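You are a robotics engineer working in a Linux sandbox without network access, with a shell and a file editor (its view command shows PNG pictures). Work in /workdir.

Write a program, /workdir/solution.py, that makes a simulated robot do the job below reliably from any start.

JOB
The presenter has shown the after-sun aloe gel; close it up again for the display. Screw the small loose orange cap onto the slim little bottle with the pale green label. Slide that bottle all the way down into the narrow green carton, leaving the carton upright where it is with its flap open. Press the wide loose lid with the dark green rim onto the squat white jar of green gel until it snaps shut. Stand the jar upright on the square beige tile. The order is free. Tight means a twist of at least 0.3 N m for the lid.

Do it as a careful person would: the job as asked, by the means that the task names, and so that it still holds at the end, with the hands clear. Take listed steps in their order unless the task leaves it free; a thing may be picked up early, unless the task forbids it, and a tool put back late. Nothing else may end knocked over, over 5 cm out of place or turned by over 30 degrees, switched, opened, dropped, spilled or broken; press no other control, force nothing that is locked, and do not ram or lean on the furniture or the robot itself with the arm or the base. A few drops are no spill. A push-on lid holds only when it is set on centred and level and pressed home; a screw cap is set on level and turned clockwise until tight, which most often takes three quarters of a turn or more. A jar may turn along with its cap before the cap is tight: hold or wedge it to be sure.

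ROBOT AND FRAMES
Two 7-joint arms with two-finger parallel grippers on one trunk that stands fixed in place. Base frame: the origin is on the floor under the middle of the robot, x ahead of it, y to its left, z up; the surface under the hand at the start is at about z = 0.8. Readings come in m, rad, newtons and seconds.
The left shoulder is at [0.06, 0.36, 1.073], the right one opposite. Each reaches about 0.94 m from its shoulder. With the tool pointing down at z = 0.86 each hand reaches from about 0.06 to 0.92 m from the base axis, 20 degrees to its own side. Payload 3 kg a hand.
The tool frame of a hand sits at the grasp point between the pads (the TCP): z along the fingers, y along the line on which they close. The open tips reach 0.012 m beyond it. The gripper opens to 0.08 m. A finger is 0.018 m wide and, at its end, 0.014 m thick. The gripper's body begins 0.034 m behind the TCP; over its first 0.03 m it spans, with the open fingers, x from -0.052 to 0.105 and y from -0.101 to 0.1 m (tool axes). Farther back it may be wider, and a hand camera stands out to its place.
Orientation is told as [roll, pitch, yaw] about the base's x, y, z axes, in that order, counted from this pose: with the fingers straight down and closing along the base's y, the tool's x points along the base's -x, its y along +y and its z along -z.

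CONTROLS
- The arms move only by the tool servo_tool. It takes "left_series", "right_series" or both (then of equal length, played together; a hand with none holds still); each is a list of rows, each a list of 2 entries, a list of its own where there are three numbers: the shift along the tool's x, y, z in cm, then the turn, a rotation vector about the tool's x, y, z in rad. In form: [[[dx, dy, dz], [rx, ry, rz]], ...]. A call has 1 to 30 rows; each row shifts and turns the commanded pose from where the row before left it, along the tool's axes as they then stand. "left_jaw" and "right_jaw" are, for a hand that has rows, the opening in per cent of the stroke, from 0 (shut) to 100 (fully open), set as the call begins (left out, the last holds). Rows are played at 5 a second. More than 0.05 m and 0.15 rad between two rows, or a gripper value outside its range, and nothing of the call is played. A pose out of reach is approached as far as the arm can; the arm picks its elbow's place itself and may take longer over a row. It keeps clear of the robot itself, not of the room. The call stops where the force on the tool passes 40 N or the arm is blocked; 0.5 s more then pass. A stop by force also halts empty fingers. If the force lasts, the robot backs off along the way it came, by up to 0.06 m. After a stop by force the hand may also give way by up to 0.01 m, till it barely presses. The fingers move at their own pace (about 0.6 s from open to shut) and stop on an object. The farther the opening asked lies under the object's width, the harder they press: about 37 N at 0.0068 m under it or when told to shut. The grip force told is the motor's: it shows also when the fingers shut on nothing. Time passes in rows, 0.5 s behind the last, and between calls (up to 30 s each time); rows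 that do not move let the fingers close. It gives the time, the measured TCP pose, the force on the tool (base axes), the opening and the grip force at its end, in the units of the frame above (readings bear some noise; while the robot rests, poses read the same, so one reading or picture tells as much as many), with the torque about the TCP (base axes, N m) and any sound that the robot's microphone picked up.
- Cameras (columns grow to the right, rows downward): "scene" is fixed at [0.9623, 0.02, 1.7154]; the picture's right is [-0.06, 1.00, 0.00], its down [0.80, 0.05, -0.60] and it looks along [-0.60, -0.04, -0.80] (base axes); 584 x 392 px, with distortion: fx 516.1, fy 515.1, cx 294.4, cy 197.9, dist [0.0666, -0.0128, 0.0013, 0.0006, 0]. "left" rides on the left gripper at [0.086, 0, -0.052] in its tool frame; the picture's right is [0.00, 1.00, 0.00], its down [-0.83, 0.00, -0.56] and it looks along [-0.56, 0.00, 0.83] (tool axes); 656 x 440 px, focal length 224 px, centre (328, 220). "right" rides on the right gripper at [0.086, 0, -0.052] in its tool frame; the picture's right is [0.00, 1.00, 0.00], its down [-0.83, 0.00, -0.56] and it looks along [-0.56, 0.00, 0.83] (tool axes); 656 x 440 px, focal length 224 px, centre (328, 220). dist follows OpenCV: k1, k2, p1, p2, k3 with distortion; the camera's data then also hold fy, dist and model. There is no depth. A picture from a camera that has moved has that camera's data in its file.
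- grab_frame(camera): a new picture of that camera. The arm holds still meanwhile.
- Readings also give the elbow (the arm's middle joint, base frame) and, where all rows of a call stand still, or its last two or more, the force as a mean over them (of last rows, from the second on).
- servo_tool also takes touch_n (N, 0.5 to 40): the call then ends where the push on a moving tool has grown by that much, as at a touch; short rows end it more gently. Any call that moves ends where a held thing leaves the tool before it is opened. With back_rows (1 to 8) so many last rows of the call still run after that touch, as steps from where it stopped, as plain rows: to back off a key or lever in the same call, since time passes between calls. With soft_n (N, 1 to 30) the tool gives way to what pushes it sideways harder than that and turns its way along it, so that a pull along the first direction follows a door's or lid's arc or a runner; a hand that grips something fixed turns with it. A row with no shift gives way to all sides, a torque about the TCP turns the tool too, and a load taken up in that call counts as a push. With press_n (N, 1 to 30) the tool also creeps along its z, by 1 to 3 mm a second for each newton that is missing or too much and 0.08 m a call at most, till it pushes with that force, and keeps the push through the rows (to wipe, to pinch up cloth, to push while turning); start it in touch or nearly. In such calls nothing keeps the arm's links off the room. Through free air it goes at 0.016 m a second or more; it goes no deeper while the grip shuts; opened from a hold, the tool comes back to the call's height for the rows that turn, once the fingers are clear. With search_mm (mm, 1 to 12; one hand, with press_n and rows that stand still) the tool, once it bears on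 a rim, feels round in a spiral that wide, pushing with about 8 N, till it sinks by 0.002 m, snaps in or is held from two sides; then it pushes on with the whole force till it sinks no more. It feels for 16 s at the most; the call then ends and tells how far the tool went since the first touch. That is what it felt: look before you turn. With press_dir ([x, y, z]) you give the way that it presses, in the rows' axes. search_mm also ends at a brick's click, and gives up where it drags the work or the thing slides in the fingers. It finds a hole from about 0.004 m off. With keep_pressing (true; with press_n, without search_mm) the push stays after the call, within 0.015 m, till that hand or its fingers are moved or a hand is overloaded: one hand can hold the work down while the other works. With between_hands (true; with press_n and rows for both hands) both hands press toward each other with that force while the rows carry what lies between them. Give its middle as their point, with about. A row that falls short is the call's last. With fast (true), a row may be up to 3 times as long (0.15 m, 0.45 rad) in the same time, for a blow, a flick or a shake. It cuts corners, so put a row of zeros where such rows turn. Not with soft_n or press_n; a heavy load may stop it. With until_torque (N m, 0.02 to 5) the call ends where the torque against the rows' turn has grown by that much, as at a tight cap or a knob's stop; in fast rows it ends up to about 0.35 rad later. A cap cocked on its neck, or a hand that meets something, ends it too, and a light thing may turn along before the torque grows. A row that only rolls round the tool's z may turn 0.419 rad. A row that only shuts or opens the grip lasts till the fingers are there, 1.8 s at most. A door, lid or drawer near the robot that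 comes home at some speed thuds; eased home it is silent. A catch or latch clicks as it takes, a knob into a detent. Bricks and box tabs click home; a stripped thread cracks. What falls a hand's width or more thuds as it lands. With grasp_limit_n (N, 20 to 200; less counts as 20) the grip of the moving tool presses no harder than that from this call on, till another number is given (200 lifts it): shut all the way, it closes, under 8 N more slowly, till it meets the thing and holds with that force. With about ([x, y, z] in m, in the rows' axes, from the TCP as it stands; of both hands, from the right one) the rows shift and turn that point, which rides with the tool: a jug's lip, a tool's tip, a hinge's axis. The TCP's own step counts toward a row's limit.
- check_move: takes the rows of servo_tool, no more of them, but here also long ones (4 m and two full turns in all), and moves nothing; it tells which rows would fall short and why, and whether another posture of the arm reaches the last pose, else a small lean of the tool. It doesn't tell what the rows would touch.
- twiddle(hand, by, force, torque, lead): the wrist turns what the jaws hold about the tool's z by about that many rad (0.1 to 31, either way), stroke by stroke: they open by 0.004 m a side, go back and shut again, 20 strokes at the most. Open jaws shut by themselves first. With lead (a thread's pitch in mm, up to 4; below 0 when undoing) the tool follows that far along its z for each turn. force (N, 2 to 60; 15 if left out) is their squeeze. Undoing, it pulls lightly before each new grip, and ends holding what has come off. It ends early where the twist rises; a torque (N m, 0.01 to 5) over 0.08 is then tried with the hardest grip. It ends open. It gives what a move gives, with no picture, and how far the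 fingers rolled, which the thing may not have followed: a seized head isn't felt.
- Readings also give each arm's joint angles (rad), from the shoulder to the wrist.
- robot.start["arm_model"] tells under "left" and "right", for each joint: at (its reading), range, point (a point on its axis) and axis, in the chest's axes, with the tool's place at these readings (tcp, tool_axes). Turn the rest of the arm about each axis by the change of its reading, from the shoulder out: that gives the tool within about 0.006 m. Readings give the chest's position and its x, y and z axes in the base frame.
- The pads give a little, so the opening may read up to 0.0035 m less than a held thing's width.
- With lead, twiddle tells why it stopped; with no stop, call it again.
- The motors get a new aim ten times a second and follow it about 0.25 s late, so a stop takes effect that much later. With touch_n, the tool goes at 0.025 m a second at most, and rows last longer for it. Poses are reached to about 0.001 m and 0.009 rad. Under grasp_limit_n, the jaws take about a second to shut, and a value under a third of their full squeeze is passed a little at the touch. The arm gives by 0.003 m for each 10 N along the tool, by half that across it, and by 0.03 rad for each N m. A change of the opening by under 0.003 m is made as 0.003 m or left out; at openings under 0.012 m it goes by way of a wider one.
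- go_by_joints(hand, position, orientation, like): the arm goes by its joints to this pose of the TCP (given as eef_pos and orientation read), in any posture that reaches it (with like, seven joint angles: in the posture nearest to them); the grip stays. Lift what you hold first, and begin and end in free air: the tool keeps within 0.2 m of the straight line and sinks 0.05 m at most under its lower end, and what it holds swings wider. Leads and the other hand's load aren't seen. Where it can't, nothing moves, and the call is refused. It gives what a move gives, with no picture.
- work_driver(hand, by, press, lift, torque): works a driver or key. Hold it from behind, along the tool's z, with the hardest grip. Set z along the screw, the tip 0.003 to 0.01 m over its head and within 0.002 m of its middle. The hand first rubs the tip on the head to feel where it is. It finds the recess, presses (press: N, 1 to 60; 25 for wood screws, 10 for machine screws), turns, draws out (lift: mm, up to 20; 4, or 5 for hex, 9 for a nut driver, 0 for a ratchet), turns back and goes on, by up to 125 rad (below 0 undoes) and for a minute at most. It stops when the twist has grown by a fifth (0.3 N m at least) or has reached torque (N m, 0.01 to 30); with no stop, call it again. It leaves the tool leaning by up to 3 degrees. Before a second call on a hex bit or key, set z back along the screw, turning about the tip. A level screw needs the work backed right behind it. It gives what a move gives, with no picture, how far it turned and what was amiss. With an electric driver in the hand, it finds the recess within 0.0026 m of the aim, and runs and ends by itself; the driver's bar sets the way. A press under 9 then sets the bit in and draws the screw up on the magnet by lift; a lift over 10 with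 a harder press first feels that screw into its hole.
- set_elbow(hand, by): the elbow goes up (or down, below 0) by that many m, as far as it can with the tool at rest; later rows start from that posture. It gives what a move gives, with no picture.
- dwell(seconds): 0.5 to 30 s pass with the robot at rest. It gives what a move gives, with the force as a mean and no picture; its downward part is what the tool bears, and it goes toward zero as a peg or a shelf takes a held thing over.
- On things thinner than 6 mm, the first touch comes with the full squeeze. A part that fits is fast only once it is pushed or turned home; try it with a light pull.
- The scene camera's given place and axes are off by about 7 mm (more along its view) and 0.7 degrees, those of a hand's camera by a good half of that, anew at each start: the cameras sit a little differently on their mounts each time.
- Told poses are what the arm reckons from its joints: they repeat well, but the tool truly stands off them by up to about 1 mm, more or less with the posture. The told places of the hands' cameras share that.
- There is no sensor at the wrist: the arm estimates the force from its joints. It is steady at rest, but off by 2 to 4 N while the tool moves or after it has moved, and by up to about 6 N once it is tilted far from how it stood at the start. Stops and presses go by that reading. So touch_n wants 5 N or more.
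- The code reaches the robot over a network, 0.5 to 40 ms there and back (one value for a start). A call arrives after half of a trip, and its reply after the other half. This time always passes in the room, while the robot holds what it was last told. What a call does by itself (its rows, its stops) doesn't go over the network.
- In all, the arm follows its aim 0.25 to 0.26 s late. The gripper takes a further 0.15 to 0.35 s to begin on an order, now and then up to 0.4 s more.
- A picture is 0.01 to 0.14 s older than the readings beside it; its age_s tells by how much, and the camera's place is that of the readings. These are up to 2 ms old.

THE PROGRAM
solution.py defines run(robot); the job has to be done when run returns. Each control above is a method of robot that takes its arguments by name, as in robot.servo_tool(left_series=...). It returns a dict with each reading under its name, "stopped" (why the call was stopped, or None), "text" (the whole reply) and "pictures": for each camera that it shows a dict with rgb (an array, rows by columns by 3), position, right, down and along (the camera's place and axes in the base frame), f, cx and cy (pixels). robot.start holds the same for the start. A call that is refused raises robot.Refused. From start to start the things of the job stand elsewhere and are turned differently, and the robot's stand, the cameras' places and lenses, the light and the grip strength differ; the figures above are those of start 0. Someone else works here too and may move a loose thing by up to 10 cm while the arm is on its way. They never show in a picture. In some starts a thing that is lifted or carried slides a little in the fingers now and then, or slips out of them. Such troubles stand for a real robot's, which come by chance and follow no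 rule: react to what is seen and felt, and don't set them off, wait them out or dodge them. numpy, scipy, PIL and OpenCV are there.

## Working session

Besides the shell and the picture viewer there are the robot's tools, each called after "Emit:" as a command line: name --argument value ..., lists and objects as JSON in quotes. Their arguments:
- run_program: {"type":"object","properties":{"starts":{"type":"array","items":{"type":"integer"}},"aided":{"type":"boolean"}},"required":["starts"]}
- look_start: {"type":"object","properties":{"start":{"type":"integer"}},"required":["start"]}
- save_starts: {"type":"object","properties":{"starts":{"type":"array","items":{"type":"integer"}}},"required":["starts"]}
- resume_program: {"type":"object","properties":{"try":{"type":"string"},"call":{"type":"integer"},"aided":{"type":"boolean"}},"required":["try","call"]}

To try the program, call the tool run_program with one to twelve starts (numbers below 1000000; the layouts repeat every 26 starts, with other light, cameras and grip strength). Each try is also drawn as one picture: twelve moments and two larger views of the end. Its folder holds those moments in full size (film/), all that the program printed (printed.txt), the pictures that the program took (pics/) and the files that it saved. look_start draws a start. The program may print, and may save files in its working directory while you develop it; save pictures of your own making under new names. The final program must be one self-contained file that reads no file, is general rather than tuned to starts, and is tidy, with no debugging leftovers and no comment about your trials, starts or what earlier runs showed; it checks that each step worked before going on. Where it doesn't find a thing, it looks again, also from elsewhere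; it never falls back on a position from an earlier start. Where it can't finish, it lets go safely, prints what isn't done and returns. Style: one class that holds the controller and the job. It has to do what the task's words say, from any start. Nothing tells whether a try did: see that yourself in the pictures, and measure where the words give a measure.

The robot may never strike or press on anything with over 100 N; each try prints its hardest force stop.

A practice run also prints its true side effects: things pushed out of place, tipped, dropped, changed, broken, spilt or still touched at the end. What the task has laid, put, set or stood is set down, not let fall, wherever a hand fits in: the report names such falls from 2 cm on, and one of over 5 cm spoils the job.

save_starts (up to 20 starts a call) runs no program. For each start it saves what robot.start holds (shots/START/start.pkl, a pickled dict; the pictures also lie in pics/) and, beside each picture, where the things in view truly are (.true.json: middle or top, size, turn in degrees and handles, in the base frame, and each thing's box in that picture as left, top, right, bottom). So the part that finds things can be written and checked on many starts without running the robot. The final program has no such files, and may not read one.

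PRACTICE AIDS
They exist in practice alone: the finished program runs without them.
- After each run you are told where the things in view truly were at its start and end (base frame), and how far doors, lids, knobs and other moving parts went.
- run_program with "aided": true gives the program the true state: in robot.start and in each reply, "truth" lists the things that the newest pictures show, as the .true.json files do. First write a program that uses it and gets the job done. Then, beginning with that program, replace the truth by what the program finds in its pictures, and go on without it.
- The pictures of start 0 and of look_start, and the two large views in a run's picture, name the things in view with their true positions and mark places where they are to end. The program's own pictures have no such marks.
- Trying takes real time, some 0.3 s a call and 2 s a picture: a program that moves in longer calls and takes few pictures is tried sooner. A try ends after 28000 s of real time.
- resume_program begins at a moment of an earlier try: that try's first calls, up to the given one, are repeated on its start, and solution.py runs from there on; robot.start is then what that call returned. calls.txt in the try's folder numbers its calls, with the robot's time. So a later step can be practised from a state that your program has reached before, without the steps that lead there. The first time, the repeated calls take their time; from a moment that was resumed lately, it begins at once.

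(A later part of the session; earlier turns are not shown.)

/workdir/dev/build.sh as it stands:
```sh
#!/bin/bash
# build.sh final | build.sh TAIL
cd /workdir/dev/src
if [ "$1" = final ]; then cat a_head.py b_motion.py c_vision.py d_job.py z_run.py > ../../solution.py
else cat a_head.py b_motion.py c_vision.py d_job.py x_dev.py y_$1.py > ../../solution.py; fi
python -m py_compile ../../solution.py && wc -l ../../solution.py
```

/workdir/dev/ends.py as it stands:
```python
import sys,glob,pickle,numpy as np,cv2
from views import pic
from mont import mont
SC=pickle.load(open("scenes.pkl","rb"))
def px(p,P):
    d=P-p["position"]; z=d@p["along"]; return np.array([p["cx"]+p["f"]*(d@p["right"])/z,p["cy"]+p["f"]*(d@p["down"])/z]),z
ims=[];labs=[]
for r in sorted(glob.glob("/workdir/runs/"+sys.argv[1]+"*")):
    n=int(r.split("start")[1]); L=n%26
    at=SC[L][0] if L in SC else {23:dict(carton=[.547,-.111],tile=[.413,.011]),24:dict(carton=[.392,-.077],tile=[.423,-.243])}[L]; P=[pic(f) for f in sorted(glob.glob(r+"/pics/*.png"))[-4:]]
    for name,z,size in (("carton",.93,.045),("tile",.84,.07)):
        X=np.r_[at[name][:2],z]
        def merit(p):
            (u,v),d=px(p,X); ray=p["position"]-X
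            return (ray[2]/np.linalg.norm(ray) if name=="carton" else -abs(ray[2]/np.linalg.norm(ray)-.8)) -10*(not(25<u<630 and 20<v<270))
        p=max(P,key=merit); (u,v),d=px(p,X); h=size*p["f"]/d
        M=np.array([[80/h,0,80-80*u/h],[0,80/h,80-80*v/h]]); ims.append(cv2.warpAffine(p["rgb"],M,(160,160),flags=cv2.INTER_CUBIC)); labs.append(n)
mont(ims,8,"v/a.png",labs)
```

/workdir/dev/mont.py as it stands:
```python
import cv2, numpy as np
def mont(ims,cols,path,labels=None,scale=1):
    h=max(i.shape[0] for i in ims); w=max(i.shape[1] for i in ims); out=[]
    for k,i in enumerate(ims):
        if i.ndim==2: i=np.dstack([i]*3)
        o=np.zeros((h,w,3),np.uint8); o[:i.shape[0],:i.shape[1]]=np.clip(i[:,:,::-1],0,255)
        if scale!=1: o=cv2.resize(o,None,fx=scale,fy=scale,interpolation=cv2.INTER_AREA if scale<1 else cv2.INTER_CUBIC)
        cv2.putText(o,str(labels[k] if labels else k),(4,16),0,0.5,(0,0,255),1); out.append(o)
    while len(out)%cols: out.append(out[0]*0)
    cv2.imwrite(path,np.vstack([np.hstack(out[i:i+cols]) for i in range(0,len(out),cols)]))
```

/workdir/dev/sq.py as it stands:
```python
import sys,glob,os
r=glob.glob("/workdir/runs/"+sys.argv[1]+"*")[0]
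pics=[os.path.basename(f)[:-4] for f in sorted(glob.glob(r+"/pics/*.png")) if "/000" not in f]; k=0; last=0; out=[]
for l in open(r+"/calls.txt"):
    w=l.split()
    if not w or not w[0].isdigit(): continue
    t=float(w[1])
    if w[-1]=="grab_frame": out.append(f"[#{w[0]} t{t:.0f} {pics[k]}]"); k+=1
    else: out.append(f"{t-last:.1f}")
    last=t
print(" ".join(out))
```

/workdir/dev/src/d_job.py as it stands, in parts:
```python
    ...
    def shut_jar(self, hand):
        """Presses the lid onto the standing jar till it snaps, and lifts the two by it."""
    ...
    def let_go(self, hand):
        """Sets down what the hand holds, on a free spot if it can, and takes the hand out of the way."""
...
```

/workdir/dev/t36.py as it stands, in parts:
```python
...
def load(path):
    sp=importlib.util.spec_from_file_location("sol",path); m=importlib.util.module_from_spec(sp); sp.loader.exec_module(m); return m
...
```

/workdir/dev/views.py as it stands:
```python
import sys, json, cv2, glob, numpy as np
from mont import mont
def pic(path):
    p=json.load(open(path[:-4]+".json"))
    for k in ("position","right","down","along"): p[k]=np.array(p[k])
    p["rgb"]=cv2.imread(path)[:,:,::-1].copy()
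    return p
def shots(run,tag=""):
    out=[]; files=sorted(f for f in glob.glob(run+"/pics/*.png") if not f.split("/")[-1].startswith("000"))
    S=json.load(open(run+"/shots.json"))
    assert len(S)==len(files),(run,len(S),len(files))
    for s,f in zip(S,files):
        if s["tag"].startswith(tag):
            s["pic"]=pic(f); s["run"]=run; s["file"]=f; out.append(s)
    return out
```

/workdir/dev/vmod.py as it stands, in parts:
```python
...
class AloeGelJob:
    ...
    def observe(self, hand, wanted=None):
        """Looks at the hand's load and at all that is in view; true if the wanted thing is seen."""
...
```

```bash
cd /workdir/dev && python sq.py 047_start3087; python ends.py 047; ls ../runs/047_start3087/pics | grep png | tr '\n' ' '
```

```text
3.3 2.3 0.7 2.9 [#5 t9 006_left] 3.1 [#7 t12 009_left] 3.8 1.5 2.8 [#11 t20 014_right] 3.1 [#13 t24 017_right] 3.7 5.0 2.8 [#17 t35 022_left] 1.5 [#19 t36 024_left] 1.6 1.6 1.6 1.1 0.9 [#25 t43 032_left] 2.3 3.9 1.3 1.4 1.1 0.9 0.8 1.4 [#34 t56 043_left] 2.0 [#36 t58 045_left] 1.5 1.5 1.6 1.3 0.9 [#42 t65 052_left] 4.1 [#44 t69 055_left] 1.6 1.8 0.7 6.5 2.7 1.6 [#51 t84 063_left] [#52 t84 064_left] 7.4 [#54 t92 067_left] 1.2 1.5 5.0 0.7 1.6 1.3 1.3 0.9 0.9 1.0 0.9 0.9 0.9 0.9 1.0 0.9 0.9 0.7 1.7 1.3 1.2 0.7 1.6 1.5 1.7 5.0 2.5 [#82 t132 100_left] 1.7 5.4 1.2 1.4 1.2 1.3 3.5 3.5 3.4 [#92 t154 112_right] 1.7 [#94 t156 115_right] 1.3 1.6 1.6 1.1 0.9 [#100 t162 121_right] 5.0 1.7 0.9 4.6 1.1 2.2 [#107 t178 130_left] 1.8 [#109 t180 132_left] 3.2 1.3 2.9 [#113 t187 136_right] 2.6 [#115 t190 139_right] 3.1 5.0 4.8 [#119 t203 144_right] 1.5 [#121 t204 146_right] 1.3 1.5 1.4 1.1 1.2 [#127 t211 152_right] 1.8 [#129 t212 154_right] 4.9 3.4 1.2 1.5 1.1 0.9 1.7 3.7 0.7 2.9 [#140 t234 167_left] 2.0 [#142 t236 169_left] 3.8 0.7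 2.9 [#146 t244 174_right] 2.6 [#148 t246 176_right] 3.8 7.2 4.2 [#152 t262 181_right] 1.6 [#154 t263 183_right] 1.3 1.5 1.6 1.1 1.0 [#160 t270 189_right] 5.1 [#162 t275 192_right] 1.4 1.2 1.1 1.7 0.9 1.0 0.7 1.2 1.3 1.2 0.7 1.6 1.7 6.8 [#177 t298 208_right] 1.7 4.2 1.2 1.5 0.9 1.0 1.3 2.9 1.5 2.3 0.7 [#189 t317 221_left] 1.8 [#191 t319 223_left] 3.8 0.7 2.1 [#195 t325 228_right] 1.8 [#197 t327 230_right] 3.8 2.6
000_left.png 000_right.png 000_scene.png 006_left.png 009_left.png 014_right.png 017_right.png 022_left.png 024_left.png 032_left.png 043_left.png 045_left.png 052_left.png 055_left.png 063_left.png 064_left.png 067_left.png 100_left.png 112_right.png 115_right.png 121_right.png 130_left.png 132_left.png 136_right.png 139_right.png 144_right.png 146_right.png 152_right.png 154_right.png 167_left.png 169_left.png 174_right.png 176_right.png 181_right.png 183_right.png 189_right.png 192_right.png 208_right.png 221_left.png 223_left.png 228_right.png 230_right.png 
```

View /workdir/runs/047_start3087/film.png

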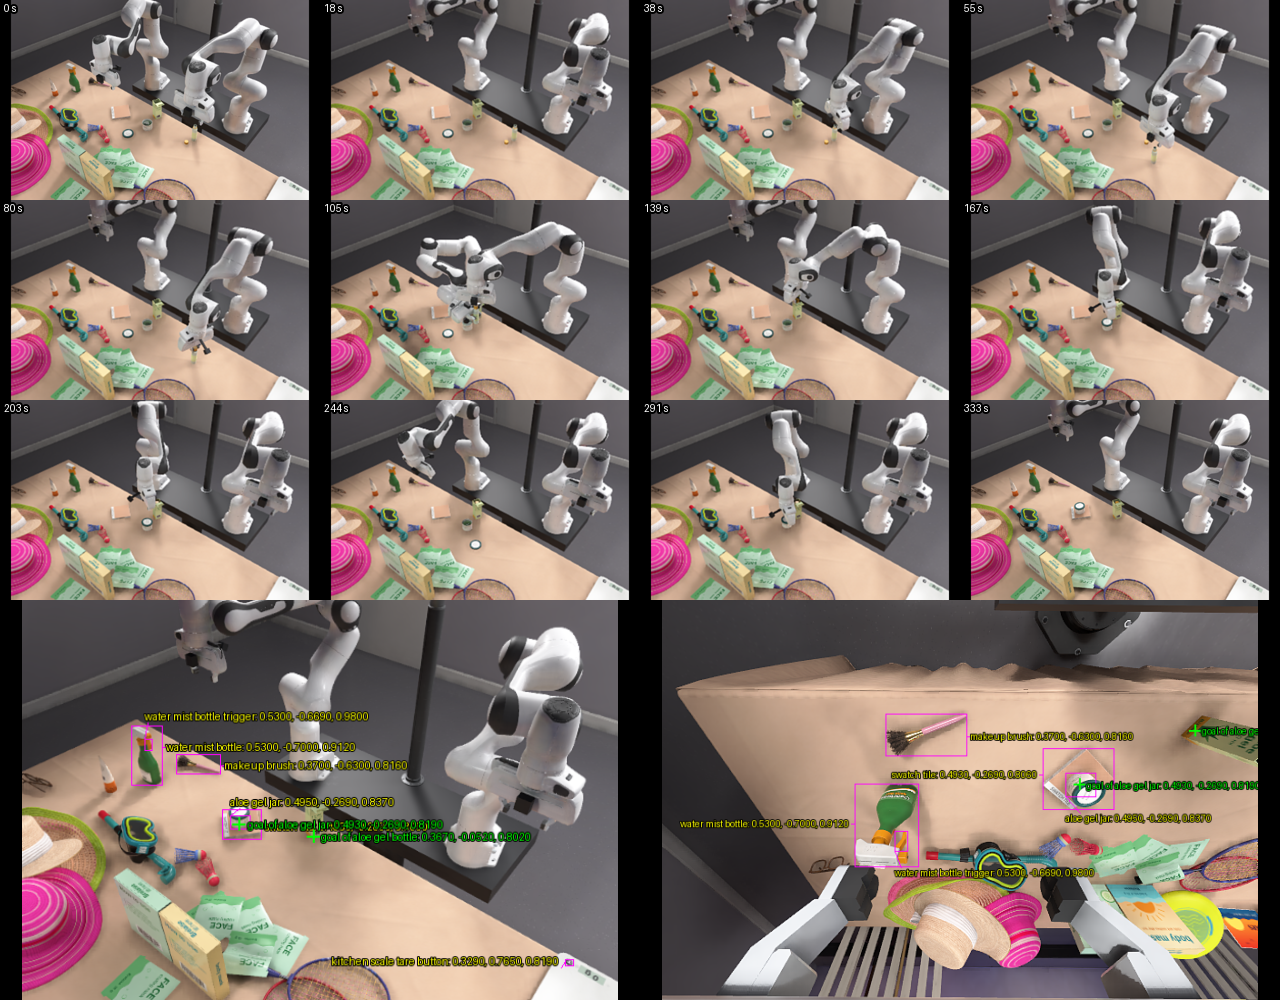

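```bash
cd /workdir/dev && cat src/y_plain.py; sed -n 1,60p src/x_dev.py | cut -c1-200; cat src/y_drop.py | head -50
```

```text
def run(robot):
    Dev(robot).work()


import json, traceback, time
class Dev(AloeGelJob):
    def __init__(self, robot):
        super().__init__(robot)
        self.f = open("out.txt", "w"); self.T = {}; self.calls = 0; self.shots = []; self.absorb(robot.start)
    def absorb(self, reply):
        for t in reply.get("truth") or []:
            n = t["name"]
            if n == "lid": n = "cap" if t["size"][0] < 0.04 else "lid"
            if n == "gel carton" and "top" in t: continue
            n = {"aloe gel bottle": "bottle", "aloe gel jar": "jar", "gel carton": "carton", "swatch tile": "tile"}.get(n, n)
            if n in ("cap", "bottle", "jar", "lid", "carton", "tile"): self.T[n] = t
    def note(self, *a):
        print("  #", *[np.round(x, 4) if isinstance(x, (float, np.ndarray)) else x for x in a], file=self.f, flush=True)
    def who(self):
        return "/".join(list(dict.fromkeys(f.name for f in traceback.extract_stack()[:-2] if f.name not in ("glide", "servo", "sight", "run", "work", "<module>", "_run_code", "_run_module_as_main", "m
    def servo(self, hand, rows, **o):
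        before = dict(self.T)
        s = super().servo(hand, rows, **o); self.calls += 1; self.absorb(self.now); n = self.now
        ch = [f"{k}{v['centre']}y{v['yaw']:.0f}t{v['tilt']}" for k, v in self.T.items() if k in before and (v["centre"], v["yaw"], v["tilt"]) != (before[k]["centre"], before[k]["yaw"], before[k]["tilt
        print(f"{self.calls} t{n['time']:.0f} {self.who()} {hand[0]} {n[hand+'_eef_pos']}{n[hand+'_orientation']} F{n[hand+'_ft_force']} Tz{n[hand+'_torque'][2]}/{n[OTHER[hand]+'_torque'][2]} o{n[hand
        return s
    def look(self, hand):
        robot = self.robot; got = {}
        class R:
            start = robot.start
            def grab_frame(s, camera): got.update(robot.grab_frame(camera=camera)); return got
        self.robot = R()
        try: v = super().look(hand)
        finally: self.robot = robot
        self.calls += 1; self.absorb(got); L = self.load[hand]
        self.shots.append(dict(call=self.calls, cam=hand, tag=self.who(), truth=dict(self.T), pose=self.pose(hand).tolist(), opening=self.opening(hand), load=L and (L[0], L[1].tolist()), at={k: p.toli
        json.dump(self.shots, open("shots.json", "w")); self.note("shot", len(self.shots) - 1, self.who())
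        return v
    def err(self, n, p):
        t = self.T.get({"capped bottle": "bottle", "shut jar": "jar", "full carton": "carton"}.get(n, n))
        if t is None: return np.round(p, 3).tolist()
        return np.round(1e3 * (placed(np.array([0, 0, t["size"][2] / 2]), p)[0] - t["centre"]), 1).tolist()
    def search(self, views, name, rest, reach):
        s, p = super().search(views, name, rest, reach); self.sc[name] = max(self.sc.get(name, 0), round(float(s), 2)); return s, p
    sc = {}; JOINTS = False
    def find_things(self, views):
        self.sc = {}; m = super().find_things(views)
        self.note("found", {n: (self.sc[n], self.err(n, p), round(float(p[4]), 1)) for n, p in self.at.items()}, "missing", [(n, self.sc[n]) for n in m], len(self.clutter)); return m
    def observe(self, hand, wanted=None):
        old = dict(self.at); self.sc = {}; r = super().observe(hand, wanted)
        self.note("saw", wanted, r, wanted and (self.sc[wanted], self.err(wanted, self.at[wanted])), [("MOVED", n, self.sc[n], self.err(n, p)) for n, p in self.at.items() if n != wanted and p is not o
    def judge(self, *a):
        r = super().judge(*a); self.best = max(getattr(self, "best", 0), r[0]); return r
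    def inspect(self, hand, view):
        self.best = 0
        try: super().inspect(hand, view)
        finally: n, g = self.load[hand]; self.note("held", n, round(float(self.best), 2), g, self.err(n, self.held(hand, self.pose(hand))))
    def let_go(self, hand):
        if hand == "left": self.note("SETBACK", traceback.format_exc().strip().splitlines()[-1])
        super().let_go(hand)


PLAN = ["lid", "shut jar"]; TILT = 0
class Drop(Dev):
    def __init__(self, robot):
        super().__init__(robot)
        self.rng = np.random.default_rng(int(robot.start["pictures"]["scene"]["rgb"].sum()) % 100000)
        self.plan = {n: 1 for n in PLAN}
    def travel(self, hand, goal):
        n = self.load[hand] and self.load[hand][0]
        if n in self.plan:
            self.plan[n] -= 1
            if self.plan[n] == 0:
                if TILT:
                    spot = self.free_spot(n, (hand,), self.aim[hand]); part = raised(self.over(hand, spot, self.mid_yaw(hand, spot) + self.rng.uniform(-2, 2)), 0.03)
                    super().travel(hand, part); part = part + [0, 0, 0, 0, TILT, 0]; self.move(hand, part); goal = part
                else:
                    share = self.rng.uniform(0.3, 0.9); part = self.aim[hand] + share * (goal - self.aim[hand]); part[2] = goal[2]
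                    super().travel(hand, part)
                    self.glide(hand, part + (goal - part) * 0.9, step=0.02, **{hand + "_jaw": min(100, 100 * (self.gap[hand] + 0.004) / STROKE)})
                self.note("DROP", n)
                self.servo(hand, [STILL] * 3, **{hand + "_jaw": 100}); self.servo(hand, [STILL], **{hand + "_jaw": 0}); self.check_loads()
        super().travel(hand, goal)


def run(robot):
    Drop(robot).work()
```

```bash
cd /workdir/dev && cat src/y_upset.py; cat > src/y_snap.py <<'E'


class Snap(Dev):
    first = True
    def take(self, hand, name):
        if not (self.first and name == "lid"): super().take(hand, name)
    def approach(self, hand, name, plan, *heights):
        if self.first and name == "jar":
            self.first = False
            return self.aim[hand]
        return super().approach(hand, name, plan, *heights)
    def lid_stance(self, hand):
        return self.aim[hand] if self.first else super().lid_stance(hand)


def run(robot):
    j = Snap(robot); j.gap["right"] = 0.072; j.gap["left"] = 0.032
    j.load["right"] = ("lid", np.array([0.0003, 0, -0.0144, -0.01, 0.003, 0]))
    j.at = {"jar": np.array([0.484, -0.0343, 0.8, 0, 0, 0.]), "tile": np.array([0.493, -0.269, 0.8, 0, 0, np.radians(52 + 90)]),
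            "full carton": np.array([0.367, -0.052, 0.8, 0, 0, np.radians(-24 + 90)])}
    j.begun = {"capped bottle", "full carton"}; j.made_fast = {"cap"}
    j.shut_jar("right")
    j.observe("right")
    j.let_go("right")
E
./build.sh snap
```

```text
def run(robot):
    job = Dev(robot); job.upset = True; job.begun = {"capped bottle", "shut jar"}; job.made_fast = {"cap", "lid"}
    job.carton_home = np.array([0.413, 0.043, 0.8, 0, 0, np.radians(16)])
    job.work()
1311 ../../solution.py
```

Emit:
resume_program --try "045_start3087" --call 103 --aided true

```text
start 3087: the program ran to its end; ended at 207 s after 25 calls; force stops 0; side effects: none; picture: runs/048_start3087/film.png
truly, at the start (base frame, m): aloe gel bottle middle [0.38, 0.249, 0.861], turned -119.0 degrees; gel carton top [0.367, -0.052, 0.802], turned -24.0 degrees; aloe gel jar middle [0.483, -0.034, 0.825], turned -152.0 degrees; swatch tile middle [0.493, -0.269, 0.806], turned 52.0 degrees; blue shuttlecock middle [0.705, -0.268, 0.821], turned 25.0 degrees; pink shuttlecock middle [0.718, -0.166, 0.821], turned -41.0 degrees; lid middle [0.6, -0.09, 0.805], turned -90.0 degrees; gel carton lid middle [0.384, -0.015, 0.94], turned to 170.0 degrees (shut 0.0, open 170.0); gel carton tuck flap middle [0.391, 0.0, 0.95], turned to 19.5 degrees (shut 0.0, open 80.0); diving mask middle [0.766, -0.436, 0.85], turned -90.0 degrees; gel carton middle [0.367, -0.052, 0.868], turned -24.0 degrees; lid middle [0.43, 0.23, 0.808], turned -90.0 degrees; face mask box lid middle [0.954, -0.105, 1.005], turned to -0.0 degrees (shut 0.0, open 170.0); snorkel middle [0.786, -0.446, 0.824], turned -90.0 degrees; face mask sachet middle [0.798, -0.04, 0.807]; face mask sachet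 middle [0.8, -0.04, 0.802]
truly, at the end (base frame, m): gel carton top [0.367, -0.052, 0.802], turned -24.0 degrees; aloe gel jar middle [0.581, -0.08, 0.825], turned 77.0 degrees; swatch tile middle [0.493, -0.269, 0.806], turned 52.0 degrees; water mist bottle trigger middle [0.53, -0.669, 0.98], turned to -0.0 degrees (shut 0.0, open 20.0); water mist bottle middle [0.53, -0.7, 0.912], turned -90.0 degrees; makeup brush middle [0.37, -0.63, 0.816], turned -70.0 degrees; kitchen scale tare button middle [0.329, 0.765, 0.819], slid to -0.0 (shut 0.0, open 0.002)
truly, parts that move: gel carton lid turns from 0 (shut) to 170 (open) degrees: 170 at the start, 170 to 170 on the way, 170 at the end; gel carton tuck flap turns from 0 (shut) to 80 (open) degrees: 19.5 at the start, 19.5 to 19.5 on the way, 19.5 at the end; face mask box lid turns from 0 (shut) to 170 (open) degrees: -0 at the start, -0 to -0 on the way, -0 at the end; water mist bottle trigger turns from 0 (shut) to 20 (open) degrees: -0 at the start, -0 to -0 on the way, -0 at the end; kitchen scale tare button slides from 0 (shut) to 2 (open) mm: -0 at the start, -0 to -0 on the way, -0 at the end; body mask box lid turns from 0 (shut) to 170 (open) degrees: -0 at the start, -0 to -0 on the way, -0 at the end
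```

```bash
cd /workdir/dev && ./build.sh final && cmp ../solution.py old/final_e.py; cut -c1-260 ../runs/048_start3087/out.txt
```

```text
1233 ../../solution.py
1 t172 shut_jar/set_on r [0.4843,-0.0347,0.8679][0.009,-0.003,2.665] F[-3.3,-0.8,1.2] Tz0.15/0.04 o0.0694 g35.1    lid[0.484,-0.035,0.853]y51t1
2 t173 set_on/touch r [0.4843,-0.0349,0.8644][0.007,-0.003,2.665] F[-1.7,0.2,0.3] Tz0.06/0.02 o0.0694 g34.8  TOUCH  jar[0.484,-0.035,0.825]y-152t0 lid[0.484,-0.035,0.85]y51t1
3 t174 shut_jar/set_on r [0.4846,-0.0331,0.867][0.014,-0.005,2.864] F[-2.6,-0.5,-1.5] Tz-0.16/0.0 o0.0694 g35.4    jar[0.484,-0.034,0.825]y-152t0 lid[0.484,-0.033,0.852]y63t1
4 t175 set_on/touch r [0.4851,-0.0329,0.8641][0.012,-0.005,2.864] F[-1.3,-0.8,-0.3] Tz0.06/0.0 o0.0694 g34.1  TOUCH  jar[0.484,-0.033,0.825]y-152t0 lid[0.485,-0.033,0.85]y63t1
5 t176 shut_jar/set_on r [0.4838,-0.0357,0.8676][0.011,-0.005,2.665] F[-2.1,-0.6,-0.8] Tz0.09/0.0 o0.0694 g35.0    jar[0.484,-0.035,0.825]y-153t0 lid[0.483,-0.036,0.853]y51t1
6 t177 set_on/touch r [0.4844,-0.0359,0.8632][0.011,-0.004,2.667] F[-3.3,-0.5,-1.8] Tz-0.05/0.0 o0.0694 g35.4  TOUCH snap jar[0.484,-0.036,0.825]y-153t1 lid[0.484,-0.036,0.849]y52t1
7 t178 shut_jar r [0.4845,-0.0357,0.863][0.009,-0.002,2.667] F[-5.1,-1.7,3.9] Tz-0.07/0.0 o0.0694 g35.0    lid[0.484,-0.035,0.848]y52t1
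8 t179 shut_jar r [0.4846,-0.0357,0.8631][0.009,-0.004,2.667] F[-3.3,-0.6,-0.4] Tz-0.07/-0.01 o0.0694 g35.2    lid[0.484,-0.035,0.849]y52t1
9 t180 release/jaws r [0.4843,-0.0359,0.8631][0.009,-0.004,2.667] F[-2.8,-0.6,-1.6] Tz-0.14/0.0 o0.0698 g19.4    lid[0.484,-0.036,0.849]y52t1
10 t182 release/jaws r [0.4844,-0.0358,0.8632][0.009,-0.004,2.667] F[-2.5,-0.5,-0.6] Tz-0.13/0.0 o0.0717 g0.0    jar[0.484,-0.036,0.825]y-153t0 lid[0.484,-0.036,0.848]y52t0
11 t183 release/jaws r [0.4844,-0.0358,0.8631][0.009,-0.004,2.667] F[-2.9,-0.4,-0.5] Tz-0.14/0.01 o0.0797 g0.1    
12 t183 shut_jar/regrip r [0.4841,-0.0352,0.8504][0.009,-0.004,2.667] F[-3.1,0.7,0.5] Tz0.16/0.0 o0.0797 g0.0    
13 t185 regrip/jaws r [0.484,-0.0352,0.8502][0.011,-0.004,2.667] F[-2.6,1.1,0.7] Tz0.15/0.01 o0.0699 g37.3    jar[0.484,-0.035,0.825]y-153t0 lid[0.484,-0.035,0.848]y52t0
14 t187 shut_jar r [0.4841,-0.0356,0.8752][0.011,-0.004,2.667] F[-1.9,-0.6,-3.2] Tz-0.03/0.01 o0.0699 g37.3    jar[0.484,-0.035,0.85]y-153t0 lid[0.484,-0.035,0.873]y52t0
  # shot 0 observe
  # held shut jar 0.89 [-0.0013 -0.0008 -0.0479 -0.0102  0.0042  0.    ] [1.3, -0.8, 1.8]
  # saw None False None []
16 t189 let_go r [0.4835,-0.0359,0.9255][0.011,-0.004,2.667] F[-0.9,1.5,-1.9] Tz-0.02/0.04 o0.0699 g37.0    jar[0.483,-0.036,0.9]y-153t0 lid[0.483,-0.036,0.924]y52t0
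  # shot 1 let_go/observe
  # held shut jar 0.87 [-0.0017 -0.0013 -0.0476 -0.0179  0.0046  0.    ] [2.1, -0.0, 2.4]
  # saw None False None []
18 t194 put/travel r [0.58,-0.0794,0.8786][0.002,-0.007,0.407] F[-0.6,0.3,-1.4] Tz0.01/-0.01 o0.0701 g37.9    jar[0.581,-0.08,0.853]y77t1 lid[0.58,-0.079,0.877]y-78t1
19 t198 put/touch r [0.5807,-0.0798,0.8505][0.002,-0.007,0.407] F[0.0,-0.6,1.1] Tz0.08/0.0 o0.0701 g36.7  TOUCH  jar[0.581,-0.08,0.825]y77t0 lid[0.581,-0.08,0.848]y-78t0
20 t199 release/jaws r [0.5807,-0.0798,0.8505][0.004,-0.005,0.407] F[-0.1,-0.6,1.5] Tz0.06/-0.01 o0.0702 g19.0    
21 t200 release/jaws r [0.5805,-0.0795,0.8505][-0.005,-0.009,0.406] F[0.4,-1.5,1.5] Tz-0.02/-0.01 o0.0722 g0.3    
22 t201 release/jaws r [0.5805,-0.0795,0.8506][-0.005,-0.009,0.406] F[0.5,-1.1,1.5] Tz-0.02/-0.01 o0.08 g0.0    
23 t202 let_go/put r [0.5801,-0.0793,0.9009][-0.005,-0.009,0.406] F[-1.9,-0.1,0.7] Tz-0.03/-0.02 o0.08 g0.2    
24 t204 let_go/park r [0.5781,-0.0807,1.0592][-0.005,-0.009,0.406] F[-2.1,0.0,-1.3] Tz-0.21/0.0 o0.08 g0.1    
25 t207 let_go/park r [0.3313,-0.5605,1.1984][0.009,0.004,0.002] F[-0.9,1.9,-2.0] Tz0.02/-0.04 o0.08 g0.1    
```

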